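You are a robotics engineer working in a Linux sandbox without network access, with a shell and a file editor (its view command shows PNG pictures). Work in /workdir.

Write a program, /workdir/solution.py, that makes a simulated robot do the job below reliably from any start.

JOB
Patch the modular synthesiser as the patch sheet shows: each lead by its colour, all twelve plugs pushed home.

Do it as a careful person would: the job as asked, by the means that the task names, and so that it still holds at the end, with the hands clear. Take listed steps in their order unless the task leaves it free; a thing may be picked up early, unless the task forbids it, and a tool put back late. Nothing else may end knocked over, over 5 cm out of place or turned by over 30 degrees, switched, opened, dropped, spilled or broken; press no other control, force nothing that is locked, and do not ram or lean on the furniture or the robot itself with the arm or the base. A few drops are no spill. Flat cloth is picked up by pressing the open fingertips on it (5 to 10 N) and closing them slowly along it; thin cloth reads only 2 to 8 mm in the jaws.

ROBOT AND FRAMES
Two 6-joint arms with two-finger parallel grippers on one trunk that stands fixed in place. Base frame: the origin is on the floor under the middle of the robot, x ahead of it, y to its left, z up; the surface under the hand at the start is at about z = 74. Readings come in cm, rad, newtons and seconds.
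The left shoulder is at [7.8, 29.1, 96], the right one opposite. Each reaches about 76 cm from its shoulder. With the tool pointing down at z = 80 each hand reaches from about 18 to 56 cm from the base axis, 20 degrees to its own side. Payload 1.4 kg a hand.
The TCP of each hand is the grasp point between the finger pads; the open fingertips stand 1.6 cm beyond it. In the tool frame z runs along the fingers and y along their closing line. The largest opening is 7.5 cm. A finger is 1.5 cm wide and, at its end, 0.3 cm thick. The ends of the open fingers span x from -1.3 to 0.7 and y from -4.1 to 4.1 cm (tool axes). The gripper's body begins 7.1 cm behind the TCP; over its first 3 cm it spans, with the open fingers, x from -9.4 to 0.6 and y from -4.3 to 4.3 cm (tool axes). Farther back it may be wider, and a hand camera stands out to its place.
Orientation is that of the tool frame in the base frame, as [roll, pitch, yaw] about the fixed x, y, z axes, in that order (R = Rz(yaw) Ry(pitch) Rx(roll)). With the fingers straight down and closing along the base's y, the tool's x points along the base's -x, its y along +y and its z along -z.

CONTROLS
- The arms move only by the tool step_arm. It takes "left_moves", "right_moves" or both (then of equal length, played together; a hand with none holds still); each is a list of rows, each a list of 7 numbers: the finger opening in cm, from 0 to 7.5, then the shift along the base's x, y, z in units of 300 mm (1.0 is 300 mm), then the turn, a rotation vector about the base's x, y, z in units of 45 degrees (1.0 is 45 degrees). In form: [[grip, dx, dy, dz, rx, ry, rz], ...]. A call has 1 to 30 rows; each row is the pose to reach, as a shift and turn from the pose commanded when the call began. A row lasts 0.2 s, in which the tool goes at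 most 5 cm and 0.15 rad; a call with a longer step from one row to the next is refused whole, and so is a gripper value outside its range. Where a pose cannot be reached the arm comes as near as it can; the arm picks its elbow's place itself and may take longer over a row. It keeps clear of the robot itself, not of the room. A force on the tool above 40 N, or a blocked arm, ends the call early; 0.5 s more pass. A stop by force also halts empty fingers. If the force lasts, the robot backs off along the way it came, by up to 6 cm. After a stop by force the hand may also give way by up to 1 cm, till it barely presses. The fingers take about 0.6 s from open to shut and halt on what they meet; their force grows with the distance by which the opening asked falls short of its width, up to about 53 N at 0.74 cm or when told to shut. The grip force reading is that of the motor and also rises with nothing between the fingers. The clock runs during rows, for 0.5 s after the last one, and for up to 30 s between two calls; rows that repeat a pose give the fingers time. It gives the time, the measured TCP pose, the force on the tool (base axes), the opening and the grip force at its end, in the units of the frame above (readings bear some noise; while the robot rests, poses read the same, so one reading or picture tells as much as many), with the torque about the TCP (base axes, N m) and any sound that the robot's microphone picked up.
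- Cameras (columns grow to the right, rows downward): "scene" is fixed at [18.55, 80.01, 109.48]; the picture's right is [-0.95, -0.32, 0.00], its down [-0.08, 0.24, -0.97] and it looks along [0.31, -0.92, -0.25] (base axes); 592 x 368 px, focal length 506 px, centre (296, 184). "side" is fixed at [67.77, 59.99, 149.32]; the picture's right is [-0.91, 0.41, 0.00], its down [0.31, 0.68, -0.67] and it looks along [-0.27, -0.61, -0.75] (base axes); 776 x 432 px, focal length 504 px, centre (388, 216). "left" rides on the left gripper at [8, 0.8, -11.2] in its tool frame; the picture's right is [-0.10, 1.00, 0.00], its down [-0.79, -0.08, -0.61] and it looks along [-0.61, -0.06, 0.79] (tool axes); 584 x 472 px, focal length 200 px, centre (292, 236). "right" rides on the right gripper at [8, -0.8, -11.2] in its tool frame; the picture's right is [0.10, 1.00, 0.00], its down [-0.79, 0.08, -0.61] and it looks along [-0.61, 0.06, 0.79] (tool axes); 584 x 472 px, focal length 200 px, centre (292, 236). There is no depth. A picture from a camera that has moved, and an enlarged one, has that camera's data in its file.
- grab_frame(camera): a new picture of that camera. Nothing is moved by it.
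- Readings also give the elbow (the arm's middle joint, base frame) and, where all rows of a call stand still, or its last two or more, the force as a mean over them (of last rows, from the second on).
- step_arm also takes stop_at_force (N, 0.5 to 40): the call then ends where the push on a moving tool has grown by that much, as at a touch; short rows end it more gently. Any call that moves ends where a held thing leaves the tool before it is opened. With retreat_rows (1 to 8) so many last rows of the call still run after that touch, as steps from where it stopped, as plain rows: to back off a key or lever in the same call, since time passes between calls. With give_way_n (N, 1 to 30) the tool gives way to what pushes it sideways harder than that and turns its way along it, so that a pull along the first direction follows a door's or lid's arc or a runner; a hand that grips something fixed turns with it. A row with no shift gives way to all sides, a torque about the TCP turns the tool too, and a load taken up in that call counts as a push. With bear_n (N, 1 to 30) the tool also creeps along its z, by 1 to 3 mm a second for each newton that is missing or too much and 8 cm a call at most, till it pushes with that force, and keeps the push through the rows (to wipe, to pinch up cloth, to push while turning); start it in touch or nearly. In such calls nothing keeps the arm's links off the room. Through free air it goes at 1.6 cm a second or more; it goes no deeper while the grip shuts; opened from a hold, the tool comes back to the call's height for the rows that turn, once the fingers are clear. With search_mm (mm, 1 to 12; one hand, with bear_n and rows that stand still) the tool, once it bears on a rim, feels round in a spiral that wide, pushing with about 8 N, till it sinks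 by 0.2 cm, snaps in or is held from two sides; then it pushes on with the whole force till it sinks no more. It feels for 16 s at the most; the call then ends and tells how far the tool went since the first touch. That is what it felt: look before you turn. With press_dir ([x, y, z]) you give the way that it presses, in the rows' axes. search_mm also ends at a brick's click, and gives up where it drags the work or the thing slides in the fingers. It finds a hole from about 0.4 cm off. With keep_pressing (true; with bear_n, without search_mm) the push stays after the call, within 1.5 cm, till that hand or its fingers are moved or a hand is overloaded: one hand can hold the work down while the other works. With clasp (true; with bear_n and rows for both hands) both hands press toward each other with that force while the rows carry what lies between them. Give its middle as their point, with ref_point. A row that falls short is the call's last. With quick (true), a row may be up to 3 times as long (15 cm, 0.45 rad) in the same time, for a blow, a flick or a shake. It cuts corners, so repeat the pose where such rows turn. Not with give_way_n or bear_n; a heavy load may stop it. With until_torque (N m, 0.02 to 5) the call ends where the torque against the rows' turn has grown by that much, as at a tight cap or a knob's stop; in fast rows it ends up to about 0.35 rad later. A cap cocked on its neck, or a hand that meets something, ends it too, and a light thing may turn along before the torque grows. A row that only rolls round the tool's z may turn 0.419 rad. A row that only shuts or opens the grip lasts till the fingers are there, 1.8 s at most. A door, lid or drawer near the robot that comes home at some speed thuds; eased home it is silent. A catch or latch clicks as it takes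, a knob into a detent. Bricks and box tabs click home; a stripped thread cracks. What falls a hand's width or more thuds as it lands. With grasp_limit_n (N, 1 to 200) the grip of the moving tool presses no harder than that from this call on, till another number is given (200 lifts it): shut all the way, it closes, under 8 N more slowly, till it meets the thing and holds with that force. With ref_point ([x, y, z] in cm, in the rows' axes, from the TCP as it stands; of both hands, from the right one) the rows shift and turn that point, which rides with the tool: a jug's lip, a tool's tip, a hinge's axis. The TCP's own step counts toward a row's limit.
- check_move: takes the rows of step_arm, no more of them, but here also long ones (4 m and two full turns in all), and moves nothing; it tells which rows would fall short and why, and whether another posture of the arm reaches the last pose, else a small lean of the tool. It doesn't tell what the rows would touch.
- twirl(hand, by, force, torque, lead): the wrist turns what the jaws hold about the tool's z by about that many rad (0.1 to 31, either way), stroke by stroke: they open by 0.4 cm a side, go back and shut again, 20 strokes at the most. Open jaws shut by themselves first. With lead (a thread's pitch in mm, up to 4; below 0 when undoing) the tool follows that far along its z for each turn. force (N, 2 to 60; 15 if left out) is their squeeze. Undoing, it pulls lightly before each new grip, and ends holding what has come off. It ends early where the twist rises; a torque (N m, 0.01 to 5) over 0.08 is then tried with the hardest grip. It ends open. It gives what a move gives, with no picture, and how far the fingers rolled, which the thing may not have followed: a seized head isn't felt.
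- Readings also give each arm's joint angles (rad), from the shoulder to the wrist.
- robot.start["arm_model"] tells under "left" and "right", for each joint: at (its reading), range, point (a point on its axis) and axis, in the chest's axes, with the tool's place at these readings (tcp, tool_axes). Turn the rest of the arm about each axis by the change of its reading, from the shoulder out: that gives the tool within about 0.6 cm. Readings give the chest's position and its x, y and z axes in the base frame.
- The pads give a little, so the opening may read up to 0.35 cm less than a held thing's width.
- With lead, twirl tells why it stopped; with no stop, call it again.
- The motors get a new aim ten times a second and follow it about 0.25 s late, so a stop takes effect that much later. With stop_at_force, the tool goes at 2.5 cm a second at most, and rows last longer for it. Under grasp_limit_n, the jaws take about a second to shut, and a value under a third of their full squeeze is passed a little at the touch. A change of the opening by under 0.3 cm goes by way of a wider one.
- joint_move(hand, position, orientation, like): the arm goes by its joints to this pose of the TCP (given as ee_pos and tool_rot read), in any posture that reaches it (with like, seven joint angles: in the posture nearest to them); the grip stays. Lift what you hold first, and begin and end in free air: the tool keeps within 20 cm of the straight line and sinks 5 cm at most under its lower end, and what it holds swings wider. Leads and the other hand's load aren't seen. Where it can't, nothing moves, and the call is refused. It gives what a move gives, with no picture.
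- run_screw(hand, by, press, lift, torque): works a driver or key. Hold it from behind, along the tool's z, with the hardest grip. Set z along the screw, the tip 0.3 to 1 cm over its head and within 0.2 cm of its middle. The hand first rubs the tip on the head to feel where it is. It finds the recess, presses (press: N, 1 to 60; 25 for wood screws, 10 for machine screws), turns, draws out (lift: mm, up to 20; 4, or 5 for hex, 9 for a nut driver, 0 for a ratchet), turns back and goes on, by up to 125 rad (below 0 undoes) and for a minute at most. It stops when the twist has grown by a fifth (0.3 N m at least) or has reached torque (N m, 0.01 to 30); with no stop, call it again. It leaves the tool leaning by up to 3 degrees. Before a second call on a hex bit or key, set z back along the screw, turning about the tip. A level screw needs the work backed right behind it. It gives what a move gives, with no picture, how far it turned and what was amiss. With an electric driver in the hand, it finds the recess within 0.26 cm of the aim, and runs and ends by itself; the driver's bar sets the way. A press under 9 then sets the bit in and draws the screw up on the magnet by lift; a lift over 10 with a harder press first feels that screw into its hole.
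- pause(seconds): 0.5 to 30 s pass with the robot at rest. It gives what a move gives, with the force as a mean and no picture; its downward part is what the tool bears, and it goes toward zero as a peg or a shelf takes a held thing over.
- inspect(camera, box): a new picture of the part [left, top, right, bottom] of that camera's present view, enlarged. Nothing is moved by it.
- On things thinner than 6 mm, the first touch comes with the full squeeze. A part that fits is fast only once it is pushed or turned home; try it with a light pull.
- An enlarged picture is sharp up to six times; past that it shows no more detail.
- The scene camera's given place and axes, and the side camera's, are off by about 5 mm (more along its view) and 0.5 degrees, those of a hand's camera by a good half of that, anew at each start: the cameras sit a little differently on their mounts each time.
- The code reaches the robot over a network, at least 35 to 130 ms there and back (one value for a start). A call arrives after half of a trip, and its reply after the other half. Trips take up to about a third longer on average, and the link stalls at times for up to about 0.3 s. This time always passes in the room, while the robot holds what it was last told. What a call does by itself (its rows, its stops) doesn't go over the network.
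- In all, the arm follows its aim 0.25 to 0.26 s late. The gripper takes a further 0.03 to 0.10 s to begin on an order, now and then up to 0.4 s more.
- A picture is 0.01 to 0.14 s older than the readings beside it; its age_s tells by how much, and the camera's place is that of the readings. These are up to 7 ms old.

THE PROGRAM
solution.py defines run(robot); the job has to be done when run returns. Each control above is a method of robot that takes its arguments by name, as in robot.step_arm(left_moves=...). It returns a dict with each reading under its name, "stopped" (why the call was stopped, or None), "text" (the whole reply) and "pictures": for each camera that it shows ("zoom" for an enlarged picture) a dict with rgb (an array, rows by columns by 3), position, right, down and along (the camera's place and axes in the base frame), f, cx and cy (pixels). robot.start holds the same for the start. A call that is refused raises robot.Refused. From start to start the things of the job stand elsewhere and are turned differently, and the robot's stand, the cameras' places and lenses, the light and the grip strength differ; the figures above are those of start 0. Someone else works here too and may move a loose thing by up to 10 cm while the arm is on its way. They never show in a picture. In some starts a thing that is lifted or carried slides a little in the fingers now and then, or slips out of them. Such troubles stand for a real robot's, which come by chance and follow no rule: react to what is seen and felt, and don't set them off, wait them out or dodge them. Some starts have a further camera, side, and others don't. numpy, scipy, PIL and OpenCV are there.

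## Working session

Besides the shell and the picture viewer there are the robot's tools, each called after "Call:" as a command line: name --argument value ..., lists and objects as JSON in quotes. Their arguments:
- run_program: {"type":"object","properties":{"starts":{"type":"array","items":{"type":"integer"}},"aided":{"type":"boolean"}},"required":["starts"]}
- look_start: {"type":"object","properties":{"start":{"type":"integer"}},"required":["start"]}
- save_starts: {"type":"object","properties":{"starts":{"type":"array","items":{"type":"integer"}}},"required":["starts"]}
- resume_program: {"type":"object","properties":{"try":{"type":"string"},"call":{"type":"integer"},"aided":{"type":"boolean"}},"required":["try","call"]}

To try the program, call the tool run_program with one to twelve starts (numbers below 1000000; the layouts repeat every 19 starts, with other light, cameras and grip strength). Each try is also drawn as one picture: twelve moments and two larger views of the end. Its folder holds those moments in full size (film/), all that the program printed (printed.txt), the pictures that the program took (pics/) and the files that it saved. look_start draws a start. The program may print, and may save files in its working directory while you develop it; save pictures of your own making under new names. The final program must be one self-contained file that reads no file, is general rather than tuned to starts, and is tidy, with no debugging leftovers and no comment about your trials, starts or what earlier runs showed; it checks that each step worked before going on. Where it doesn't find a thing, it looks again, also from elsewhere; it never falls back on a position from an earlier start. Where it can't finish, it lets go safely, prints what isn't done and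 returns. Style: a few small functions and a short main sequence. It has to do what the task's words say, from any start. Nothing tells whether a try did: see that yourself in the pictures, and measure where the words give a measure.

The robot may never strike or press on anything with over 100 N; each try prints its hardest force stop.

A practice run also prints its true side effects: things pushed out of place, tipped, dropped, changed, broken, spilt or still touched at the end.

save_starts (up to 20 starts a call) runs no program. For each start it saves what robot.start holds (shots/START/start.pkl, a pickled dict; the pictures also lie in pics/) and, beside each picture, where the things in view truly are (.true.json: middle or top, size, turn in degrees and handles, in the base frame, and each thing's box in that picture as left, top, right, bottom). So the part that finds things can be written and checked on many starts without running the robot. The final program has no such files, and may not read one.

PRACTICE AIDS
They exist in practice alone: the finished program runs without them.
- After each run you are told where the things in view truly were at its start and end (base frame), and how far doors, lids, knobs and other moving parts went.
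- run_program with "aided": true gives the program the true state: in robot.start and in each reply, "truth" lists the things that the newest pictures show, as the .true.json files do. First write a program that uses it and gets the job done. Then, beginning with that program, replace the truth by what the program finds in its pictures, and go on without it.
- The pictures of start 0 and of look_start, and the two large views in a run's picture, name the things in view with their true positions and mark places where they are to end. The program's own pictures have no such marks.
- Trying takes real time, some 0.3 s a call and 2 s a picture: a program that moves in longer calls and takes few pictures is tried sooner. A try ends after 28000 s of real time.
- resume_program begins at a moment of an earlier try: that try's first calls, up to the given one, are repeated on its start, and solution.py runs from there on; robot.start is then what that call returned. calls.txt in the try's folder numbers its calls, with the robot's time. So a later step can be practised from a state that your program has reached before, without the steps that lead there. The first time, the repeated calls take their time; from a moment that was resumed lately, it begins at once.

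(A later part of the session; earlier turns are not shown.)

```bash
cd /workdir && cat src/b_plug.py src/c_arm.py
```

```text
# ---------------------------------------------------------------- seeing plugs

# Where a plug's outline is looked at: six points on the front face, then a pair on the sides at each z.
OUTLINE_Z = np.repeat([0.75, 0.55, 0.35, 0.1, -0.15, -0.4, -0.7, -1.0, -1.4, -1.8, -2.0, -2.25, -2.7, -3.1], 2)
WHOLE = np.ones(6 + len(OUTLINE_Z), bool)
BESIDE_JAWS = np.r_[WHOLE[:6], abs(OUTLINE_Z + 0.5) > 0.8]


@dataclass
class Fit:
    """A plug's pose, the covariance of its twist, and how well each point of its outline fits, from 0 to 1."""
    plug: Pose
    covariance: np.ndarray
    fitting: np.ndarray

    def shows(self, points):
        return self.fitting.sum() >= points and self.fitting[:6].sum() >= 1.8

    def merit(self):
        """How well the outline fits, less for a loose plug that would point up, sink into the ground or float."""
        pin = self.plug.R[:, 2]
        afloat = self.plug.p[2] - ground_under(self.plug.p) - resting_height(pin)
        return self.fitting.sum() - 10 * max(pin[2], 0) - min(max(-2 * afloat, afloat), 3)


def colour_mask(picture, colour, strict=False):
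    """How surely each pixel has a lead's colour, from 0 to 1. A strict mask leaves out wood, a pale orange."""
    hue = LEADS[colour][0]
    hsv = cv2.cvtColor(blur(picture.rgb.astype(np.float32), 0.7) / np.float32(picture.white), cv2.COLOR_RGB2HSV)
    off = abs((hsv[..., 0] - hue + 180) % 360 - 180)
    saturation = hsv[..., 1] * np.interp(hsv[..., 2], (0, 25, 70, 160, 220), (0, 0.8, 0.92, 0.97, 1.3))
    ramp = (0.42, 0.7) if strict and colour == "orange" else (0.28, 0.5) if hue < 60 else (0.22, 0.42)
    mask = np.clip(((11 if hue < 60 else 22) - off) / 4 + 0.5, 0, 1) * np.float32(np.interp(saturation, ramp, (0, 1)))
    highlight = cv2.getStructuringElement(cv2.MORPH_ELLIPSE, (3 + 2 * int(min(picture.f, 1200) / 160),) * 2)
    return np.where(hsv[..., 2] > 110, cv2.morphologyEx(mask, cv2.MORPH_CLOSE, highlight), mask)


def plug_outline(plug, eye):
    """Points on plugs' outlines as seen from `eye`, and the outward way at each."""
    pin, view = plug.R[..., None, :, 2], unit(plug.p - eye)[..., None, :]
    slant, across = dot(pin, view)[..., None], unit(np.cross(pin, view))
    away, ahead = np.cross(across, pin) * np.sign(slant), unit(pin - slant * view)
    sine, rounding = np.outer([0.52, 0.7, 0.86], [1, -1]).reshape(-1, 1), 0.12
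    cosine = np.sqrt(1 - sine ** 2)
    face_out = unit(sine * abs(slant) * across + cosine * ahead)
    face = (FACE - rounding) * pin + (PLUG_RADIUS - rounding) * (sine * across - cosine * away) + rounding * face_out
    z = OUTLINE_Z[:, None]
    radius = np.interp(z, *PLUG_PROFILE)
    taper = (radius - np.interp(z - 0.01, *PLUG_PROFILE)) / 0.01
    cosine = np.minimum(taper * abs(slant) / np.sqrt(1.0001 - slant ** 2), 0.9)
    radial = np.resize([1, -1], z.shape) * np.sqrt(1 - cosine ** 2) * across + cosine * away
    return (plug.p[..., None, :] + np.concatenate([face, z * pin + radius * radial], -2),
            np.concatenate([face_out, unit(radial - taper * pin)], -2))


def outline_contrast(picture, mask, plugs, gap):
    """How much higher the mask is `gap` inside the plugs' outlines than outside, at each point of them."""
    points, outward = plug_outline(plugs, picture.pose.p)
    return sample(mask, picture.pixels(points - gap * outward)) - sample(mask, picture.pixels(points + gap * outward))


def ground_under(points):
    return np.where(box_distance(points * [1, 1, 0], *CASE) < 0.5, 0, TABLE)


def resting_height(pins):
    """How high above the ground plugs rest with their pins pointing these ways."""
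    sine = -pins[..., 2]
    cosine = np.sqrt(1.0001 - sine ** 2)
    return np.maximum(PLUG_RADIUS * cosine + 0.9 * abs(sine), 0.17 * cosine + (FACE + PIN_LENGTH) * sine)


def in_work_area(points):
    return ((points > [-32, -36, TABLE - 3]) & (points < [24, 36, 8])).all(-1)


def guess_plugs(picture, colour):
    """Rough poses of what may be plugs, the likeliest first. They are sought where the colour is thickest."""
    mask, eye = colour_mask(picture, colour, strict=True), picture.pose.p
    thickness = blur(cv2.distanceTransform(np.uint8(mask > 0.6), cv2.DIST_L2, 5), 1.0)
    peaks = (thickness > picture.f / 170) & (thickness >= cv2.dilate(thickness, np.ones((9, 9), np.uint8)))
    pins = unit(heading(np.arange(24) * np.pi / 12) - np.array([0, 0.4, 1, 2.5])[:, None, None] * Z).reshape(-1, 3)
    soft, found = blur(mask, max(0.6, picture.f / 300)), []
    for ray, half_width in zip(picture.rays(np.argwhere(peaks)[:, ::-1] + 0.5), thickness[peaks]):
        by_size = PLUG_RADIUS * picture.f / (half_width + 0.7)
        depths = (np.array([[TABLE], [0]]) + resting_height(pins) - eye[2]) / min(ray[2], -1e-3)
        depths = np.vstack([depths, by_size + 0 * depths[0]])[..., None] + np.zeros(3)
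        places = eye + depths[..., None] * ray + np.array([-0.3, 0.2, 0.7])[:, None] * pins[:, None]
        some = in_work_area(places) & (abs(np.log(np.maximum(depths, 1) / by_size)) < 0.4)
        if some.any():
            plugs = pointing(places[some], np.broadcast_to(pins[:, None], places.shape)[some])
            contrast = outline_contrast(picture, soft, plugs, 0.22)
            parts = np.stack([part.mean(1) for part in np.split(contrast, [6, 22], 1)])
            afloat = abs(plugs.p[:, 2] - ground_under(plugs.p) - resting_height(plugs.R[..., 2]))
            end_on = abs(plugs.R[..., 2] @ unit(ray)) > 0.88
            scores = (parts.sum(0) + parts.min(0)) / 4 - 0.03 * afloat - end_on
            found.append((scores.max(), plugs[np.argmax(scores)]))
    guesses = []
    for score, plug in sorted(found, key=lambda item: -item[0]):
        if score > 0.42 and all(norm(np.cross(plug.p - other.p, unit(plug.p - eye))) > 2 for other in guesses):
            guesses.append(plug)
            plug.score = score  # DEV
            note('guess %s %.2f' % (colour, score), plug.p, plug.R[:, 2])  # DEV
    return guesses


def snap_outline(picture, mask, guess, prior, visible, twist):
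    """Draw a plug's outline, from `twist` of a guess on, to the edges of the masked colour."""
    smooth, scale = blur(picture.rgb.astype(np.float32), 0.8), picture.scale(guess.p)
    slop = 0.5 + 0.02 * scale

    def pixels(twists):
        return picture.pixels(plug_outline(guess.twisted(twists), picture.pose.p)[0])

    for reach in np.maximum(2, np.round(np.array([0.3, 0.15, 0.07, 0.04]) * scale)):
        points, outward = plug_outline(guess.twisted(twist), picture.pose.p)
        inward = unit(picture.pixels(points - 0.01 * outward) - picture.pixels(points))
        found, rise = nearest_edge(smooth, picture.pixels(points), inward, reach, mask)
        usable = visible & (rise > 3) & picture.shows(found, 3)
        twist, covariance, errors = robust_fit(lambda t: dot(pixels(t) - found, inward), twist, prior,
                                               usable * 0.15, max(slop, reach / 4))
    return Fit(guess.twisted(twist), covariance, usable * np.exp(-0.5 * (errors / slop) ** 2))


def fit_plug(picture, colour, guess, prior, visible=WHOLE):
    """Fit a plug's outline near a guess whose twist has the covariance `prior`."""
    mask, scale, inverse = colour_mask(picture, colour), picture.scale(guess.p), np.linalg.inv(prior)

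    def score(twists, sigma):
        contrast = outline_contrast(picture, blur(mask, max(sigma * scale, 0.7)), guess.twisted(twists), 1.3 * sigma)
        return contrast @ np.where(visible, 1, 0.3) + contrast[:, :6].sum(1) - 0.2 * dot(twists @ inverse, twists)

    fit = snap_outline(picture, mask, guess, prior, visible, random_search(score, prior, np.geomspace(0.2, 0.07, 5)))
    fitlog(picture, colour, guess, prior, fit)  # DEV
    return fit


def fit_loose_plug(picture, colour, guess, doubt, earlier=None):
    """Fit a plug at whichever slant to the view suits best.

    One that lies flat, within `doubt` of the ground, is preferred, and so is one that points as it did `earlier`.
    """
    eye, mask = picture.pose.p, colour_mask(picture, colour)
    first = fit_plug(picture, colour, guess, spread(0.2, 0.3, 1.5, guess.p - eye))
    view, pin = unit(first.plug.p - eye), first.plug.R[:, 2]
    ahead, face = unit(pin - (pin @ view) * view), first.plug.p + FACE * pin
    fits = [(0, first)]
    for slant in np.radians([-50, -22, 22, 50]):
        pin = np.cos(slant) * ahead + np.sin(slant) * view
        fit = snap_outline(picture, mask, pointing(face - FACE * pin, pin), spread(0.25, 0.3, 2, view), WHOLE, np.zeros(6))
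        fits.append((0, fit))
    if earlier and earlier.R[:, 2] @ pin > 0:
        same = pointing(face - FACE * earlier.R[:, 2], earlier.R[:, 2])
        fits.append((1.5, snap_outline(picture, mask, same, spread(0.04, 0.3, 2, view), WHOLE, np.zeros(6))))
    for ground in (TABLE, 0):
        pin = unit(ahead - ahead[2] / min(view[2], -0.05) * view)
        flat = pointing(face + (ground + PLUG_RADIUS - face[2]) / min(view[2], -0.05) * view - FACE * pin, pin)
        if norm(flat.p - first.plug.p) < 6 and ground_under(flat.p) == ground:
            fit = snap_outline(picture, mask, flat, np.diag([0.015, 0.015, 0.3, 2, 2, doubt]) ** 2, WHOLE, np.zeros(6))
            fits.append((4 - abs(fit.plug.R[2, 2]) / 0.05 - abs(fit.plug.p[2] - flat.p[2]) / (2 * doubt), fit))
    note('   starts', ' '.join('%.0f(%.2f,%.1f)' % (m + f.merit(), f.plug.R[2, 2], f.plug.p[2]) for m, f in fits))  # DEV
    best = max(fits, key=lambda item: item[0] + item[1].merit())[1]
    fitlog(picture, colour, guess, None, best)  # DEV
    return best


def spread(angle, shift, depth=0.0, view=Z):
    """A twist's covariance: `angle` and `shift` every way, and `depth` more along `view`."""
    covariance = np.diag([angle] * 3 + [shift] * 3) ** 2
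    covariance[3:, 3:] += depth ** 2 * np.outer(unit(view), unit(view))
    return covariance


def held_spread(tool, plug):
    """The covariance of a held plug's twist: it may have slid and turned between the jaws, but hardly across them."""
    closing = tool.R[:, 1]
    covariance = spread(0.025, 0.25, 0.25, plug.R[:, 2])
    covariance[:3, :3] += 0.13 ** 2 * np.outer(closing, closing)
    return covariance


# ---------------------------------------------------------------- the arms

class Trouble(Exception):
    """A step did not work."""


def gravity_torques(points, axes, tool):
    """Roughly what the arm's weight puts on its second to fifth joint, in N m."""
    masses = ((1.4, points[..., 1:3, :].mean(-2), 2), (1.0, points[..., 2:4, :].mean(-2), 3),
              (0.9, points[..., 4, :], 4), (0.7, tool.p - 7 * tool.R[..., 2], 6))
    return np.stack([sum(0.098 * kg * dot(axes[..., j, :], np.cross(Z, centre - points[..., j, :]))
                         for kg, centre, link in masses if link > j) for j in range(1, 5)], -1)


class Arm:
    """One arm, moved in the synth frame.

    The motors' readings are off by joint offsets, sag and a shift, and the camera sits askew on its mount. A Kalman
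    filter learns these errors from each picture of the panel; its last six values take what is left, and fade as the
    arm moves.
    """
    OFFSETS, SAG, SHIFT, MOUNT, REST = slice(0, 6), slice(6, 10), slice(10, 13), slice(13, 19), slice(19, 25)
    PRIOR = np.repeat([0.04, 0.002, 0.01, 1.2, 0.006, 0.25, 0.004, 0.12], [6, 3, 1, 3, 3, 3, 3, 3])

    def __init__(self, rig, hand):
        self.rig, self.hand = rig, hand
        self.lens = Picture.of(rig.robot.start["pictures"][hand])
        self.mount = self.reading().inverse() @ self.lens.pose
        self.errors, self.doubt = np.zeros(len(self.PRIOR)), np.diag(self.PRIOR ** 2)
        self.aim, self.slack = self.joints(), SLACK.copy()
        self.opening, self.looks, self.grip = 7.5, 0, None

    def reading(self):
        return Pose(np.array(self.rig.state[f"{self.hand}_ee_pos"]),
                    Rotation.from_euler("xyz", self.rig.state[f"{self.hand}_tool_rot"]).as_matrix())

    def joints(self):
        return joint_angles(self.hand, self.reading())

    def width(self):
        return self.rig.state[f"{self.hand}_gripper_width"]

    def joint_errors(self, q):
        sag = self.errors[self.SAG] * gravity_torques(*arm_chain(self.hand, q))
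        return self.errors[self.OFFSETS] + sag @ np.eye(6)[1:5]

    def tool_error(self):
        return self.errors[self.REST] + np.r_[0, 0, 0, self.errors[self.SHIFT]]

    def pose(self, q=None):
        """The tool's true pose at these joint readings (by default the present ones)."""
        q = self.joints() if q is None else q
        return self.rig.synth.inverse() @ arm_chain(self.hand, q + self.joint_errors(q))[2].twisted(self.tool_error())

    def joints_for(self, tool):
        """What the joints read when the tool truly is at these poses."""
        q = joint_angles(self.hand, (self.rig.synth @ tool).twisted(-self.tool_error()))
        return q - self.joint_errors(q - self.errors[self.OFFSETS])

    def camera(self, tool=None):
        return (tool or self.pose()) @ self.mount.twisted(self.errors[self.MOUNT])

    def error_slopes(self):
        """How each error twists the camera."""
        q = self.joints()
        points, axes, tool = arm_chain(self.hand, q + self.joint_errors(q))
        lens = (tool @ self.mount).p
        joints = np.hstack([axes, np.cross(axes, lens - points)]).T
        rest = np.eye(6)
        rest[3:, :3] = np.cross(np.eye(3), lens - tool.p).T
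        slopes = [joints, joints[:, 1:5] * gravity_torques(points, axes, tool), np.eye(6)[:, 3:],
                  np.kron(np.eye(2), tool.R), rest]
        return np.kron(np.eye(2), self.rig.synth.R.T) @ np.hstack(slopes)

    def camera_doubt(self):
        """The covariance of the camera's twist."""
        slopes = self.error_slopes()
        return slopes @ self.doubt @ slopes.T

    def zoom(self, at=None, radius=None):
        picture = self.rig.photograph(self.hand, replace(self.lens, pose=self.camera()), at, radius)
        relog(replace(picture, pose=self.camera()), '')  # DEV
        return replace(picture, pose=self.camera())

    def look(self):
        """A picture, and whether the panel was found in it; the arm's errors are learnt from that."""
        picture, slopes, expected = self.zoom(), self.error_slopes(), self.camera_doubt()
        found = picture.pose.p[2] > 2.5 and locate_camera(picture, expected + spread(0.002, 0.05))
        if found:
            gain = self.doubt @ slopes.T @ np.linalg.inv(expected + 4 * found[1] + 1e-8 * np.eye(6))
            self.errors += gain @ found[0]
            self.doubt -= gain @ slopes @ self.doubt
            self.doubt = (self.doubt + self.doubt.T) / 2
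            self.looks += 1
            picture.pose = self.camera()
        if found and picture.pose.p[2] > 15:
            picture.white = self.lens.white = grey_tint(picture)
        relog(picture, 'located' if found else 'UNLOCATED')  # DEV
        return picture, bool(found)

    def play(self, rows, opening=None, **options):
        """Play rows of joint angles; tells why the call was stopped, if it was."""
        self.opening = self.opening if opening is None else opening
        twists = arm_chain(self.hand, self.aim)[2].twist_to(arm_chain(self.hand, np.array(rows))[2])
        moves = np.column_stack([np.full(len(rows), self.opening), twists[:, 3:] / 30, twists[:, :3] / (np.pi / 4)])
        before = self.reading()
        self.rig.state = self.rig.robot.step_arm(**{f"{self.hand}_moves": moves.tolist()}, **options)
        stopped = self.rig.state["stopped"]
        self.rig.snaps += "snap" in str(self.rig.state.get("heard"))
        self.aim = self.joints() if stopped else rows[-1]
        moved = before.twist_to(self.reading())
        fade = np.ones(len(self.PRIOR))
        fade[self.REST] = np.exp(-norm(moved[:3]) / 0.8 - norm(moved[3:]) / 20 - 0.01)
        self.errors *= fade
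        self.doubt = self.doubt * np.outer(fade, fade) + np.diag((1 - fade ** 2) * self.PRIOR ** 2)
        played(self, len(rows))  # DEV
        return stopped

    def steer(self, aims, speed=4.0, hold=0, **options):
        """Lead the aim through these joint angles, by `speed` cm a row at most, and keep it for `hold` rows."""
        aims = np.vstack([self.aim, aims])
        fine = np.vstack([np.linspace(a, b, 10, endpoint=False) for a, b in zip(aims, aims[1:])] + [aims[-1]])
        tools = arm_chain(self.hand, fine)[2]
        steps = tools[:-1].twist_to(tools[1:])
        times = np.r_[0, np.cumsum(np.maximum(norm(steps[:, :3]) / 0.135, norm(steps[:, 3:]) / speed) + 1e-6)]
        ticks = np.r_[np.linspace(0, times[-1], int(np.ceil(times[-1])) + 1)[1:], [times[-1]] * hold]
        rows = np.column_stack([np.interp(ticks, times, angles) for angles in fine.T])
        for part in np.array_split(rows, (len(rows) + 19) // 20):
            stopped = self.play(part, **options)
            if stopped:
                return stopped
        return None

    def leading(self, path):
        """Aims for a path of joint angles: each ahead of its joint by what the friction holds that back."""
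        path = np.vstack([self.joints(), path])
        ahead = [np.clip(self.aim - path[0], -self.slack, self.slack)]
        for move in np.diff(path, axis=0):
            ahead.append(np.where(abs(move) > 0.0015, self.slack * np.sign(move), ahead[-1]))
        return (path + ahead)[1:]

    def follow(self, path, speed=4.0, hold=1):
        """Go through joint angles. From how far the arm then falls short, its load and friction are learnt."""
        aims = self.leading(path)
        if self.steer(aims, speed, hold):
            raise Trouble(f"the {self.hand} arm was stopped on its way")
        if (abs(path[-1] - self.joints()) > SLACK + 0.006).any():
            note('  rest', 1e3 * (path[-1] - self.joints()))  # DEV
            self.play([self.aim])
        short = path[-1] - self.joints()
        self.aim = self.aim - 0.65 * short
        self.slack += 0.15 * np.clip(short, -0.004, 0.004) * np.sign(aims[-1] - path[-1])
        self.slack = np.clip(self.slack, 0.4 * SLACK, 1.6 * SLACK)
        note('   short', 1e3 * short, 'slack', 1e3 * self.slack)  # DEV

    def move(self, goal, speed=2.0, hold=1):
        """Go straight to a pose."""
        start = self.pose()
        twist = start.twist_to(goal)
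        shares = np.linspace(0, 1, 2 + int(norm(twist[3:]) / 2.5 + norm(twist[:3]) / 0.2))[1:]
        self.follow(np.clip(self.joints_for(start.twisted(np.outer(shares, twist))), JOINT_LOW, JOINT_HIGH), speed, hold)

    def settle(self, goal, tolerance, tries):
        """Go to a nearby pose, again and again until the fingertips rest within `tolerance` of their place."""
        for k in range(tries):
            self.move(goal, speed=1.5)
            miss = (self.pose().outer(FINGERTIP[None]) - goal.outer(FINGERTIP[None]))[0]
            note('settle', k, -miss, np.degrees(self.pose().twist_to(goal)[:3]))  # DEV
            if norm(miss * [1, 1, 0.6]) < tolerance:
                break

    def pushing_aim(self, tool, force):
        """The aim with which the soft joints hold the tool at a pose while it pushes down with `force`."""
        q = self.joints_for(tool)
        points, axes, at = arm_chain(self.hand, q)
        return q - force * np.cross(axes, at.outer(FINGERTIP[None]) - points)[..., 2] / STIFFNESS

    def set_opening(self, opening):
        self.play([self.aim], opening)
        return self.width()


class Rig:
    """The robot, its last readings, and what is known of the synth."""

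    def __init__(self, robot):
        self.robot, self.state = robot, robot.start
        self.synth = None  # its pose in the base frame
        self.fixed = None  # the name of the fixed camera that found it, and its view
        self.seated = {}  # jack: the colour of the plug in it
        self.arms = [Arm(self, hand) for hand in HANDS]
        self.busy = None  # the arm that is over the table
        self.clutter = np.zeros((0, 3))  # places on the table where leads lie
        self.snaps = self.failures = 0
        self.random = np.random.default_rng(0)

    def jacks_of(self, colour):
        return [jack for jack, held in self.seated.items() if held == colour]

    def photograph(self, camera, view, at=None, radius=None):
        """A picture from a camera whose whole `view` is known, enlarged to show `radius` around the point `at`."""
        if at is None:
            reply = self.robot.grab_frame(camera=camera)
        else:
            half = view.size * np.clip(radius * view.scale(at) / view.size.min(), 1 / 12, 1 / 2)
            middle = np.clip(view.pixels(at[None])[0], half, view.size - half)
            box = [int(round(edge)) for edge in (*(middle - half), *(middle + half))]
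            reply = self.robot.inspect(camera=camera, box=box)
        data = reply["pictures"][camera if at is None else "zoom"]
        tapped(reply); keep(camera, replace(Picture.of(data), pose=view.pose, white=view.white))  # DEV
        return replace(Picture.of(data), pose=view.pose, white=view.white)
```

```bash
cd /workdir && cat src/d_plan.py src/e_find.py
```

```text
# ---------------------------------------------------------------- planning

BODY, NECK = (-0.15, 1.1), (-2.8, 0.45)  # where the jaws can take a plug: its z, and their width on it
PLAY = 1.1  # how much wider the jaws open
OPEN = BODY[1] + PLAY
ARCH = 11.0  # how high a plugged lead stands over the panel
TIPS = 12


def gripper_spheres(hand, opening):
    """Spheres (x, y, z, radius) that outline the gripper in the tool frame; the first TIPS are on its fingertips.

    An open fingertip has a radius below zero, as it may rest on what a plug lies on.
    """
    spheres = [(x, side * (gap / 2 + 0.3), 1.6, radius) for gap, radius in ((min(opening - PLAY, BODY[1]), 0), (opening, -0.3))
               for x in (-0.45, 0.7) for side in (1, -1)]
    for z in (0.5, -0.6, -1.6, -2.6, -3.6, -4.8, -6):
        back = np.interp(z, (-4.8, -3.1, 1.6), (-9.5, -5, -0.45))
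        thickness = np.interp(z, (-5.3, -1, 1.6), (2.1, 0.65, 0.3))
        spheres += [(x, side * (opening / 2 + thickness), z, 0)
                    for x in np.linspace(back, 0.7, 2 + int(-back / 2)) for side in (1, -1)]
    spheres += [(*point, 0.2) for point in grid(np.linspace(-9.4, 0.6, 5), np.linspace(-4.3, 4.3, 4), [-7.1])]
    spheres += [(*point, 0.2) for point in grid([-9.4, -4.4, 0.6], [-4.3, 4.3], [-10])]
    spheres += [(-4.4, 0, -12, 3.3), (-4.4, 0, -17, 6)]
    side = 0.8 if hand == "left" else -0.8
    return np.float32(spheres + [(1.5, side, -11.2, 0.7), (4.5, side, -11.2, 0.7), (8, side, -11.2, 1.6)])


def room_distance(rig, points, stand=18.0, spare=None):
    """How far points are from the table, the synth and its plugs (but the one in `spare`), and the things around."""
    points = np.float32(points)
    boxes = [CASE, ((3.2, -20.5, -9), (5, 20.5, 1.6)), ((-14, -36, -9), (11, -27, -2.5))]
    boxes += [(JACKS[jack] - 0.65, JACKS[jack] + [0.65, 0.65, 4.0]) for jack in rig.seated if jack != spare]
    in_base = np.float32(rig.synth.outer(points.reshape(-1, 3))).reshape(points.shape)
    in_base[..., 1] = abs(in_base[..., 1])
    return np.min([points[..., 2] - TABLE, 0.94 * (stand - points[..., 0]) + 0.34 * (points[..., 2] - TABLE),
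                   box_distance(in_base, (-20, -1, 76), (17.5, 45.5, 86)), box_distance(in_base, (-2, 23, 76), (14, 37, 125)),
                   *(box_distance(points, *box) for box in boxes)], 0)


def clearances(arm, tools, opening=OPEN, **room):
    """How far each sphere of the gripper is from the room, at each pose."""
    spheres = gripper_spheres(arm.hand, opening)
    return room_distance(arm.rig, tools.outer(spheres[:, :3]), **room) - spheres[:, 3]


def brushing(arm, tools):
    """How deep the gripper is among the plugged leads' arches, at each pose."""
    spheres = gripper_spheres(arm.hand, OPEN)[::-3]
    points, depth = np.float32(tools.outer(spheres[:, :3])), np.zeros(tools.p.shape[:-1])
    for colour in set(arm.rig.seated.values()):
        ends = np.array([JACKS[jack] for jack, held in arm.rig.seated.items() if held == colour])
        if len(ends) == 2:
            inside = spheres[:, 3] - box_distance(points, ends.min(0) - [2, 2, 0], ends.max(0) + [2, 2, ARCH])
            depth += np.clip(inside, 0, 2).mean(-1)
    return depth


def plan_way(arm, goal, tether=None, stand=18.0):
    """Joint angles that lead to a tool pose, clear of the room; a tether (place, length) keeps the fingertips near."""
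    start, end = arm.joints(), np.clip(arm.joints_for(goal), JOINT_LOW, JOINT_HIGH)
    offsets = np.vstack([grid([0, -5], [0], [0, 3, 7, 12, 18]), [-10, 0, 3]])
    first, last = (np.clip(arm.joints_for(pose.shifted(offsets)), JOINT_LOW, JOINT_HIGH) for pose in (arm.pose(), goal))
    ways = np.array([[start, a, b, end] for a in first for b in last])
    along = np.concatenate([np.linspace(ways[:, k], ways[:, k + 1], count, axis=1) for k, count in enumerate((4, 12, 4))], 1)
    tools = arm.pose(along.reshape(-1, 6))
    tools = Pose(tools.p.reshape(len(ways), -1, 3), tools.R.reshape(len(ways), -1, 3, 3))
    costs = norm(np.diff(tools.p, axis=1)).sum(1) / 25 + 1.5 * brushing(arm, tools).sum(1)
    if tether:
        costs += 2 * np.maximum(norm(tools.p - tether[0]).max(1) - tether[1], 0)
    best = np.inf, None
    for k in np.argsort(costs):
        if costs[k] < best[0]:
            room = clearances(arm, tools[k], arm.opening, stand=stand).min(1)
            wanted = np.minimum(np.minimum(room[0] + 0.4 * norm(tools.p[k] - tools.p[k, 0]), 3.5),
                                room[-1] + 0.4 * norm(tools.p[k] - tools.p[k, -1]))
            best = min(best, (costs[k] + 3 * np.maximum(wanted - room, 0).max(), k))
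    note('way', 'cost %.1f (%.1f)' % (best[0], costs[best[1]]), offsets[best[1] // len(offsets)], offsets[best[1] % len(offsets)])  # DEV
    return ways[best[1], 1:]


def within_reach(arm, tool, shift):
    """The tool pose shifted by as much of `shift` as the arm can reach, but by a third of it at least."""
    tools = tool.shifted(np.outer(np.linspace(1, 1 / 3, 9), shift))
    return tools[np.argmax(np.minimum(joint_margin(arm.joints_for(tools)), -0.02))]


def tipped_to_reach(arm, tool):
    """Joint angles for a tool pose that is tipped forward as far as the arm needs to reach it."""
    side = heading(arm.joints_for(tool)[0] + np.pi / 2) @ arm.rig.synth.R
    q = arm.joints_for(tool.twisted(np.outer(np.arange(0, -1.8, -0.1), np.r_[side, 0, 0, 0])))
    return np.clip(q[np.argmax(np.minimum(q - JOINT_LOW, JOINT_HIGH - q)[:, :4].min(1).clip(max=0.15))], JOINT_LOW, JOINT_HIGH)


def plan_view(arm, targets, eye):
    """A tool pose from which the camera, about at `eye`, sees most of the targets past the gripper; and its merit."""
    rng, count = arm.rig.random, 5000
    q = rng.uniform(JOINT_LOW, JOINT_HIGH, (count, 6))
    toward = arm.rig.synth.outer(eye[None])[0] - SHOULDERS[arm.hand]
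    q[:, :5] = q[:, :5] * [0, 0, 0, 0.65, 0.6] + [np.arctan2(toward[1], toward[0]), 0.5, 1.5, 0.5, 0]
    R = arm.rig.synth.R.T @ arm_chain(arm.hand, q)[2].R
    eyes = eye + rng.normal(0, [3, 5, 3], (count, 3))
    tools = Pose(eyes - R @ arm.mount.p, R)
    q = arm.joints_for(tools)
    tools, q, eyes = (values[joint_margin(q) > 0.05] for values in (tools, q, eyes))
    if not len(q):
        return None, -np.inf
    blind = np.zeros(arm.lens.size[::-1], np.float32)
    outline = arm.lens.pixels(gripper_spheres(arm.hand, OPEN + 1)[:-5, :3], arm.mount)
    outline = np.vstack([outline, outline + [0, 400]])
    cv2.fillConvexPoly(blind, cv2.convexHull(np.int32(outline)), 1)

    def seen(points):
        pixels = arm.lens.pixels(points, arm.camera(tools))
        sight = points + np.array([0.05, 0.1, 0.2])[:, None, None, None] * (eyes[:, None] - points)
        unhidden = (box_distance(sight, *CASE) > 0).all(0)
        return (arm.lens.shows(pixels, 25) & (sample(blind, pixels) == 0) & unhidden).mean(1)

    merit = (10 * seen(targets) + 4 * np.minimum(seen(np.array(list(JACKS.values()))), 0.5)
             - norm(eyes - eye) / 8 - 0.4 * abs(q - arm.joints()).max(1))
    best = np.argsort(-merit)[:60]
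    merit = merit[best] + np.minimum(clearances(arm, tools[best]).min(1) - 6, 0) - 5 * brushing(arm, tools[best])
    return tools[best[np.argmax(merit)]], merit.max()


@dataclass
class Grip:
    """A way to take a plug: its pose in the shut jaws, the tool's pose, the way back, the jaws' width open and shut."""
    arm: Arm
    plug: Pose
    held: Pose
    tool: Pose
    back: np.ndarray
    opening: float
    width: float
    merit: float


def held_plug(angle, depth, part=BODY):
    """A plug in the tool frame, at `angle` from the fingers toward the camera, their tips `depth` past its axis."""
    pin = np.stack([np.sin(angle), 0 * angle, np.cos(angle)], -1)
    side = np.cross(Y, pin)
    sunk = np.sign(angle) * (depth - 0.575 * abs(np.cos(angle)))
    return Pose(FINGERTIP - part[0] * pin + sunk[..., None] * side, np.stack([side, Y + 0 * pin, pin], -1))


def spun(plug, rolls):
    return plug @ Pose(np.zeros((len(rolls), 3)), turn(np.outer(rolls, Z)))


def stand_behind(plug):
    """Where the patch sheet's stand may begin."""
    return max(18.0, plug.p[0] + 2.5)


def best_grip(arm, plug, angles, skew, bonus, part=BODY, spare=None):
    """The best grip on a part of a plug, or None.

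    It is sought over the roll about the plug, the plug's angle in the jaws (in the range `angles`, each worth
    bonus(angle)), the jaws' skew to the plug, the fingertips' depth, and a shift aside that keeps a finger off a wall.
    """
    rng, room = arm.rig.random, dict(spare=spare, stand=stand_behind(plug))
    low, high = np.array([[-4, 4], angles, [-skew, skew], [0.1 if skew else 0.25, 0.75], [-0.25, 0.25]]).T
    level = unit(np.cross(Z, plug.R[:, 2]))

    def grips(options):
        roll, angle, skews, depth, aside = options.T
        held, swivel = held_plug(angle, depth, part), turn(np.outer(skews, X))
        lying = spun(plug, roll).shifted(np.outer(aside, level)) @ Pose(part[0] * (Z - swivel[..., 2]), swivel)
        tools = lying @ held.inverse()
        return held, tools, unit(lying.R[..., 0] * np.sign(angle)[:, None] - tools.R[..., 2] + 0.5 * Z)

    def merits(options):
        _, tools, back = grips(options)
        _, angle, skews, depth, aside = options.T
        q, rise = arm.joints_for(tools), tools.shifted(2.5 * back)
        margin = np.minimum(joint_margin(q), joint_margin(arm.joints_for(rise)) + 0.05)
        gaps = clearances(arm, tools, part[1] + PLAY + 2 * np.median(abs(skews)), **room)
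        fault = (np.maximum(-gaps.min(1), 0) + 5 * np.maximum(-margin, 0)
                 + np.maximum(1.5 - room_distance(arm.rig, plug.p + 4 * back, **room), 0))
        return (bonus(angle) + 4 * np.minimum(margin, 0.2) + 2 * np.minimum(gaps[:, TIPS:].min(1), 0.7)
                + 4 * np.minimum(depth, 0.6) + 0.5 * depth - 1.5 * abs(skews) - 1.5 * abs(aside) - 10 * fault
                - abs(tools.R[:, 2, 1]) - 2 * brushing(arm, tools) - 0.1 * abs(q - arm.joints()).max(1)), fault

    options = rng.uniform(low, high, (12000 if skew else 3000, 5))
    reach = joint_margin(joint_angles(arm.hand, arm.rig.synth @ grips(options)[1]))
    options = options[(reach > -0.06) & (bonus(options[:, 1]) > -9)][:500]
    if not len(options):
        return None
    for size in (0.2, 0.12, 0.07, 0.04, 0.02):
        best = options[np.argsort(-merits(options)[0])[:8]]
        nearby = best[rng.integers(len(best), size=130)] + size * rng.normal(0, [0.7, 0.8, 1, 1.2, 2], (130, 5))
        options = np.clip(np.vstack([best, nearby]), low, high)
    merit, fault = merits(options)
    k = np.argmax(merit)
    held, tool, back = (value[k] for value in grips(options))
    grip = Grip(arm, plug, held, tool, back, part[1] + PLAY + 2 * abs(options[k, 2]), part[1], merit[k])
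    grip.text = ('NECK ' if part is NECK else '') + '%s phi%d tilt%d skew%d e%.2f aside%.2f gap%.2f fault%.2f m%.1f' % (arm.hand[0], np.degrees(options[k, 1]), np.degrees(np.arcsin(tool.R[2, 1])), np.degrees(options[k, 2]), options[k, 3], options[k, 4], clearances(arm, tool[None], grip.opening, **room)[0, TIPS:].min(), fault[k], merit[k])  # DEV
    return grip if fault[k] < (0.45 if skew else 0.05) else None


def best_seat(arm, held, jack):
    """The best of a held plug's poses when it is home in a jack, and its merit."""
    plugs = spun(home_pose(jack), np.radians(np.arange(0, 360, 6)))
    tools = plugs @ held.inverse()
    ahead = unit(tools.R[..., 2] * [1, 1, 0])
    plugs, tools, ahead = (values[ahead[:, 0] > 0] for values in (plugs, tools, ahead))
    margin = np.min([joint_margin(arm.joints_for(tools.shifted(by))) for by in (0 * Z, 6 * Z, -4 * ahead)]
                    + [joint_margin(arm.pushing_aim(tools, 18)) + 0.1], 0)
    gap = clearances(arm, tools, spare=jack)[:, TIPS:].min(1)
    merit = 4 * np.minimum(margin, 0.2) + 2 * np.minimum(gap - 0.9, 0) - 2 * brushing(arm, tools) + 0.8 * ahead[:, 0]
    merit[(margin < 0.01) | (gap < 0.1)] = -10
    return plugs[np.argmax(merit)], merit.max()


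def inserting_grips(arm, plugs, jack, spare=None):
    """For each plug, the best grip with which the arm can both take it and push it into the jack, or None."""
    angles = np.radians([25, 40, 50, 57, 63, 68])
    worth = np.array([best_seat(arm, held_plug(angle, 0.55), jack)[1] for angle in angles])
    worth = np.where(worth > -10, worth - 3 * (angles - np.radians(48)) ** 2, -200)
    return [best_grip(arm, plug, angles[[0, -1]], 0, lambda angle: np.interp(angle, angles, worth), spare=spare)
            for plug in plugs]


def carrying_grips(arm, plug):
    """The best grips on a plug's body and on its neck, each if there is one."""
    grips = (best_grip(arm, plug, (-2.6, 2.6), 0.7, lambda angle: -20.0 * (abs(angle) < 0.4)),
             best_grip(arm, plug, (-1.6, 2.4), 0.5, lambda angle: -20.0 * (abs(angle) < 0.4) - 0.8, NECK))
    return [grip for grip in grips if grip]


def places_for(rig, colour):
    """Poses in which a plug of a lead may be laid down, and the merit of each.

    A loose lead is to lie along the synth's front. One with a plug in is drawn out straight from that jack.
    """
    length, jacks = LEADS[colour][1], LEADS[colour][2:]
    if rig.jacks_of(colour):
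        reach, yaw = grid(length - np.array([7.5, 9, 11]), np.radians(np.arange(90, 271, 5))).T
        pins = heading(yaw)
        places = JACKS[rig.jacks_of(colour)[0]] + reach[:, None] * pins
        merit = 0.3 * (reach - length + 7.5) - 3 * np.maximum(-18 - places[:, 0], 0) - 20 * (abs(places[:, 0] + 6.3) < 2)
    else:
        x, y, yaw = grid([-16, -15, -14], np.arange(-23, 24, 2), np.radians([-100, -90, -80, 80, 90, 100])).T
        pins, places = heading(yaw), np.stack([x, y, 0 * x], 1)
        tails = places - (length + 8) * pins
        middle = np.mean([JACKS[jack] for jack in jacks], 0) - (places + tails) / 2
        merit = -0.1 * abs(middle[:, 1]) - 0.6 * abs(tails[:, 0] + 14.5) - np.maximum(abs(tails[:, 1]) - 23, 0)
    places[:, 2] = ground_under(places) + PLUG_RADIUS
    merit -= np.maximum(abs(places[:, 1]) - 23, 0)
    return Pose(places, np.stack([Z + 0 * pins, np.cross(pins, Z), pins], -1)), merit


def best_place(grip, colour):
    """Where to lay a held plug, clear of other leads, so that it can be taken again for inserting; or None."""
    arm, (plugs, merit) = grip.arm, places_for(grip.arm.rig, colour)
    laid = plugs @ Pose(0 * Z, turn(np.pi * Z * (grip.held.R[0, 2] < 0)))

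    def ease(arm, tools):
        margin, gap = joint_margin(arm.joints_for(tools)), clearances(arm, tools)[:, TIPS:].min(1)
        return 4 * np.minimum(margin, 0.2) - 40 * (margin < -0.1) + np.minimum(20 * margin, 0) + 6 * np.minimum(gap - 0.5, 0) - 2 * brushing(arm, tools)

    merit += ease(arm, laid @ grip.held.inverse()) + np.minimum(norm(plugs.p[:, None] - arm.rig.clutter).min(1, initial=9), 2.2)
    merit += np.max([ease(other, plugs @ held_plug(np.radians(58), 0.5).inverse()) - (other is not arm) for other in arm.rig.arms], 0)
    note('place', plugs.p[np.argmax(merit)], plugs.R[np.argmax(merit), :, 2], '%.1f' % merit.max())  # DEV
    return laid[np.argmax(merit)] if merit.max() > -15 else None


# ---------------------------------------------------------------- finding things

PARKED = np.array([0.8, 0, 1.55, 1.35, 0, 0])


def find_synth(rig):
    """Find the synth with a fixed camera, or check that it still stands where it was found."""
    if rig.busy:
        park(rig.busy)
    for camera in (name for name in ("scene", "side") if name in rig.robot.start["pictures"]):
        view = Picture.of(rig.robot.grab_frame(camera=camera)["pictures"][camera])
        for rough in chain([rig.synth] if rig.synth else [], likely_synth_poses(view)):
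            seen = replace(view, pose=rough.inverse() @ view.pose)
            picture = rig.photograph(camera, seen, 0 * Z, 15)
            found = locate_camera(picture, placement_doubt(picture))
            if found:
                seen.pose = seen.pose.twisted(found[0])
                seen.white = grey_tint(seen)
                synth = view.pose @ seen.pose.inverse()
                synth = flat_pose(*synth.p[:2], np.arctan2(synth.R[1, 0], synth.R[0, 0]))
                if not rig.synth or norm(synth.outer(20 * Y[None]) - rig.synth.outer(20 * Y[None]))[0] + norm(synth.p - rig.synth.p) > 1:
                    rig.synth = synth
                    note('SYNTH', synth.p, np.degrees(rotvec(synth.R)[2]))  # DEV
                rig.fixed = camera, seen
                return True
    return False


def go(arm, goal, **limits):
    """Bring an arm's tool to a pose in free air, after parking the other arm."""
    rig = arm.rig
    if rig.busy not in (None, arm):
        park(rig.busy)
    rig.busy = arm
    arm.follow(plan_way(arm, goal, **limits), hold=2)


def park(arm):
    q = PARKED * [1 if arm.hand == "left" else -1, 1, 1, 1, 1, 1]
    arm.follow(plan_way(arm, arm.pose(q)) if arm is arm.rig.busy else [q])
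    arm.rig.busy = None


def survey(rig, targets, eye, arms):
    """Look at the targets from about `eye` with one of the arms; gives that arm and its picture."""
    for attempt in range(4):
        if attempt == 2:
            find_synth(rig)
        views = [(arm, *plan_view(arm, targets, eye)) for arm in arms]
        arm, tool, merit = max(views, key=lambda view: view[2] + 2 * (view[0] is rig.busy))
        note('survey', arm.hand, eye, ['%.1f' % v[2] for v in views], arm.camera(tool).p if tool else None)  # DEV
        if tool:
            arm.opening = OPEN
            go(arm, tool)
            picture, located = arm.look()
            if located:
                return arm, picture
        eye = eye * [0.8, 0.7, 1]
    raise Trouble("the hand's camera doesn't show the panel")


def fit_from_side(rig, colour, plug, covariance):
    """A plug's pose, improved by the fixed camera if that shows its front end."""
    camera, view = rig.fixed
    if view.shows(view.pixels(plug.p[None]), 10)[0]:
        fit = fit_plug(rig.photograph(camera, view, plug.p, 3), colour, plug, covariance)
        if fit.shows(6):
            return fit.plug
    return plug


def locate_plug(arm, colour, rough, seen_before=False):
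    """The pose of a loose plug that the hand's camera shows near a rough pose, or None."""
    picture, doubt = arm.zoom(rough.p, 4), np.sqrt(0.02 + arm.camera_doubt()[5, 5])
    for guesses in (guess_plugs(picture, colour)[:2], [rough]):
        fits = [fit_loose_plug(picture, colour, guess, doubt, rough if seen_before else None) for guess in guesses]
        if any(fit.shows(17) for fit in fits):
            return min((fit.plug for fit in fits if fit.shows(17)), key=lambda plug: norm(plug.p - rough.p))
    return None


def note_clutter(rig, picture, colour):
    """Remember where the other leads lie on the table."""
    others = sum(colour_mask(picture, other, strict=True) for other in LEADS if other != colour)
    rays = picture.rays(np.argwhere(others > 0.5)[:, ::-1] + 0.5)
    points = picture.pose.p + rays * (TABLE - picture.pose.p[2]) / np.minimum(rays[:, 2:], -1e-3)
    rig.clutter = np.unique(np.round(points[in_work_area(points)]), axis=0)


def find_loose_plugs(rig, colour):
    """Look before the synth and behind it, from ever other places, for the loose plugs of a lead."""
    plugged = rig.jacks_of(colour)
    for attempt in range(6):
        behind = attempt % 2 and (attempt > 1 or not plugged)
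        targets = grid([10.5, 14, 18] if behind else np.arange(-23, 2, 3), np.arange(-24, 25, 4), [TABLE + 1])
        targets[box_distance(targets, *CASE) < 0, 2] = 1
        for jack in plugged:
            targets = targets[norm(targets - JACKS[jack]) < LEADS[colour][1] + 4]
        eye = np.array([2 if behind else -16, targets[:, 1].mean(), 26]) + rig.random.normal(0, [2, 5, 1]) * min(rig.failures + attempt // 2, 2)
        arm, picture = survey(rig, targets, eye, rig.arms)
        if not behind:
            note_clutter(rig, picture, colour)
        guesses = [guess for guess in guess_plugs(picture, colour) if not any(
            norm(np.cross(JACKS[jack] + 1.5 * Z - guess.p, unit(guess.p - picture.pose.p))) < 1.6 for jack in plugged)]
        plugs = []
        for guess in guesses[:4]:
            plug = len(plugs) + len(plugged) < 2 and locate_plug(arm, colour, guess)
            if plug and all(norm(plug.p - place) > 2 for place in [p.p for p in plugs] + [JACKS[jack] + Z for jack in plugged]):
                plugs.append(plug)
                report(rig, colour, 'found', plug)  # DEV
        if plugs:
            return plugs
    raise Trouble(f"no loose {colour} plug is in view")


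def height_in_jack(picture, jack, colour):
    """How far a picture shows the plug in a jack to stand above home, or None."""
    fit = fit_plug(picture, colour, home_pose(jack).shifted(0.2 * Z), np.diag([0.03, 0.03, 0.03, 0.08, 0.08, 0.35]) ** 2)
    return fit.plug.p[2] - FACE if fit.shows(12) else None


def plug_heights(rig):
    """How far each plugged plug stands above home; None for one that no view shows in its jack."""
    heights = dict.fromkeys(rig.seated)
    for attempt in range(6):
        doubtful = [jack for jack, height in heights.items() if height is None or (attempt < 3 and height > LOOSE)]
        if not doubtful:
            break
        targets = np.array([JACKS[jack] + Z for jack in doubtful])
        first = targets[rig.random.integers(len(targets))]
        eye = np.array([-20, (first if attempt else targets.mean(0))[1], 17]) + rig.random.normal(0, [2, 4, 2]) * min(attempt, 2)
        arm, _ = survey(rig, targets, eye, rig.arms)
        while doubtful:
            middle = np.array([-1.5, JACKS[doubtful[0]][1], 1])
            picture = arm.zoom(middle, 6.5)
            for jack in [jack for jack in doubtful if abs(JACKS[jack][1] - middle[1]) < 5.5]:
                doubtful.remove(jack)
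                seen = [h for h in (heights[jack], height_in_jack(picture, jack, rig.seated[jack])) if h is not None]
                heights[jack] = min(seen, default=None)
        note('heights', {j: h and round(float(h), 2) for j, h in heights.items()})  # DEV
    return heights
```

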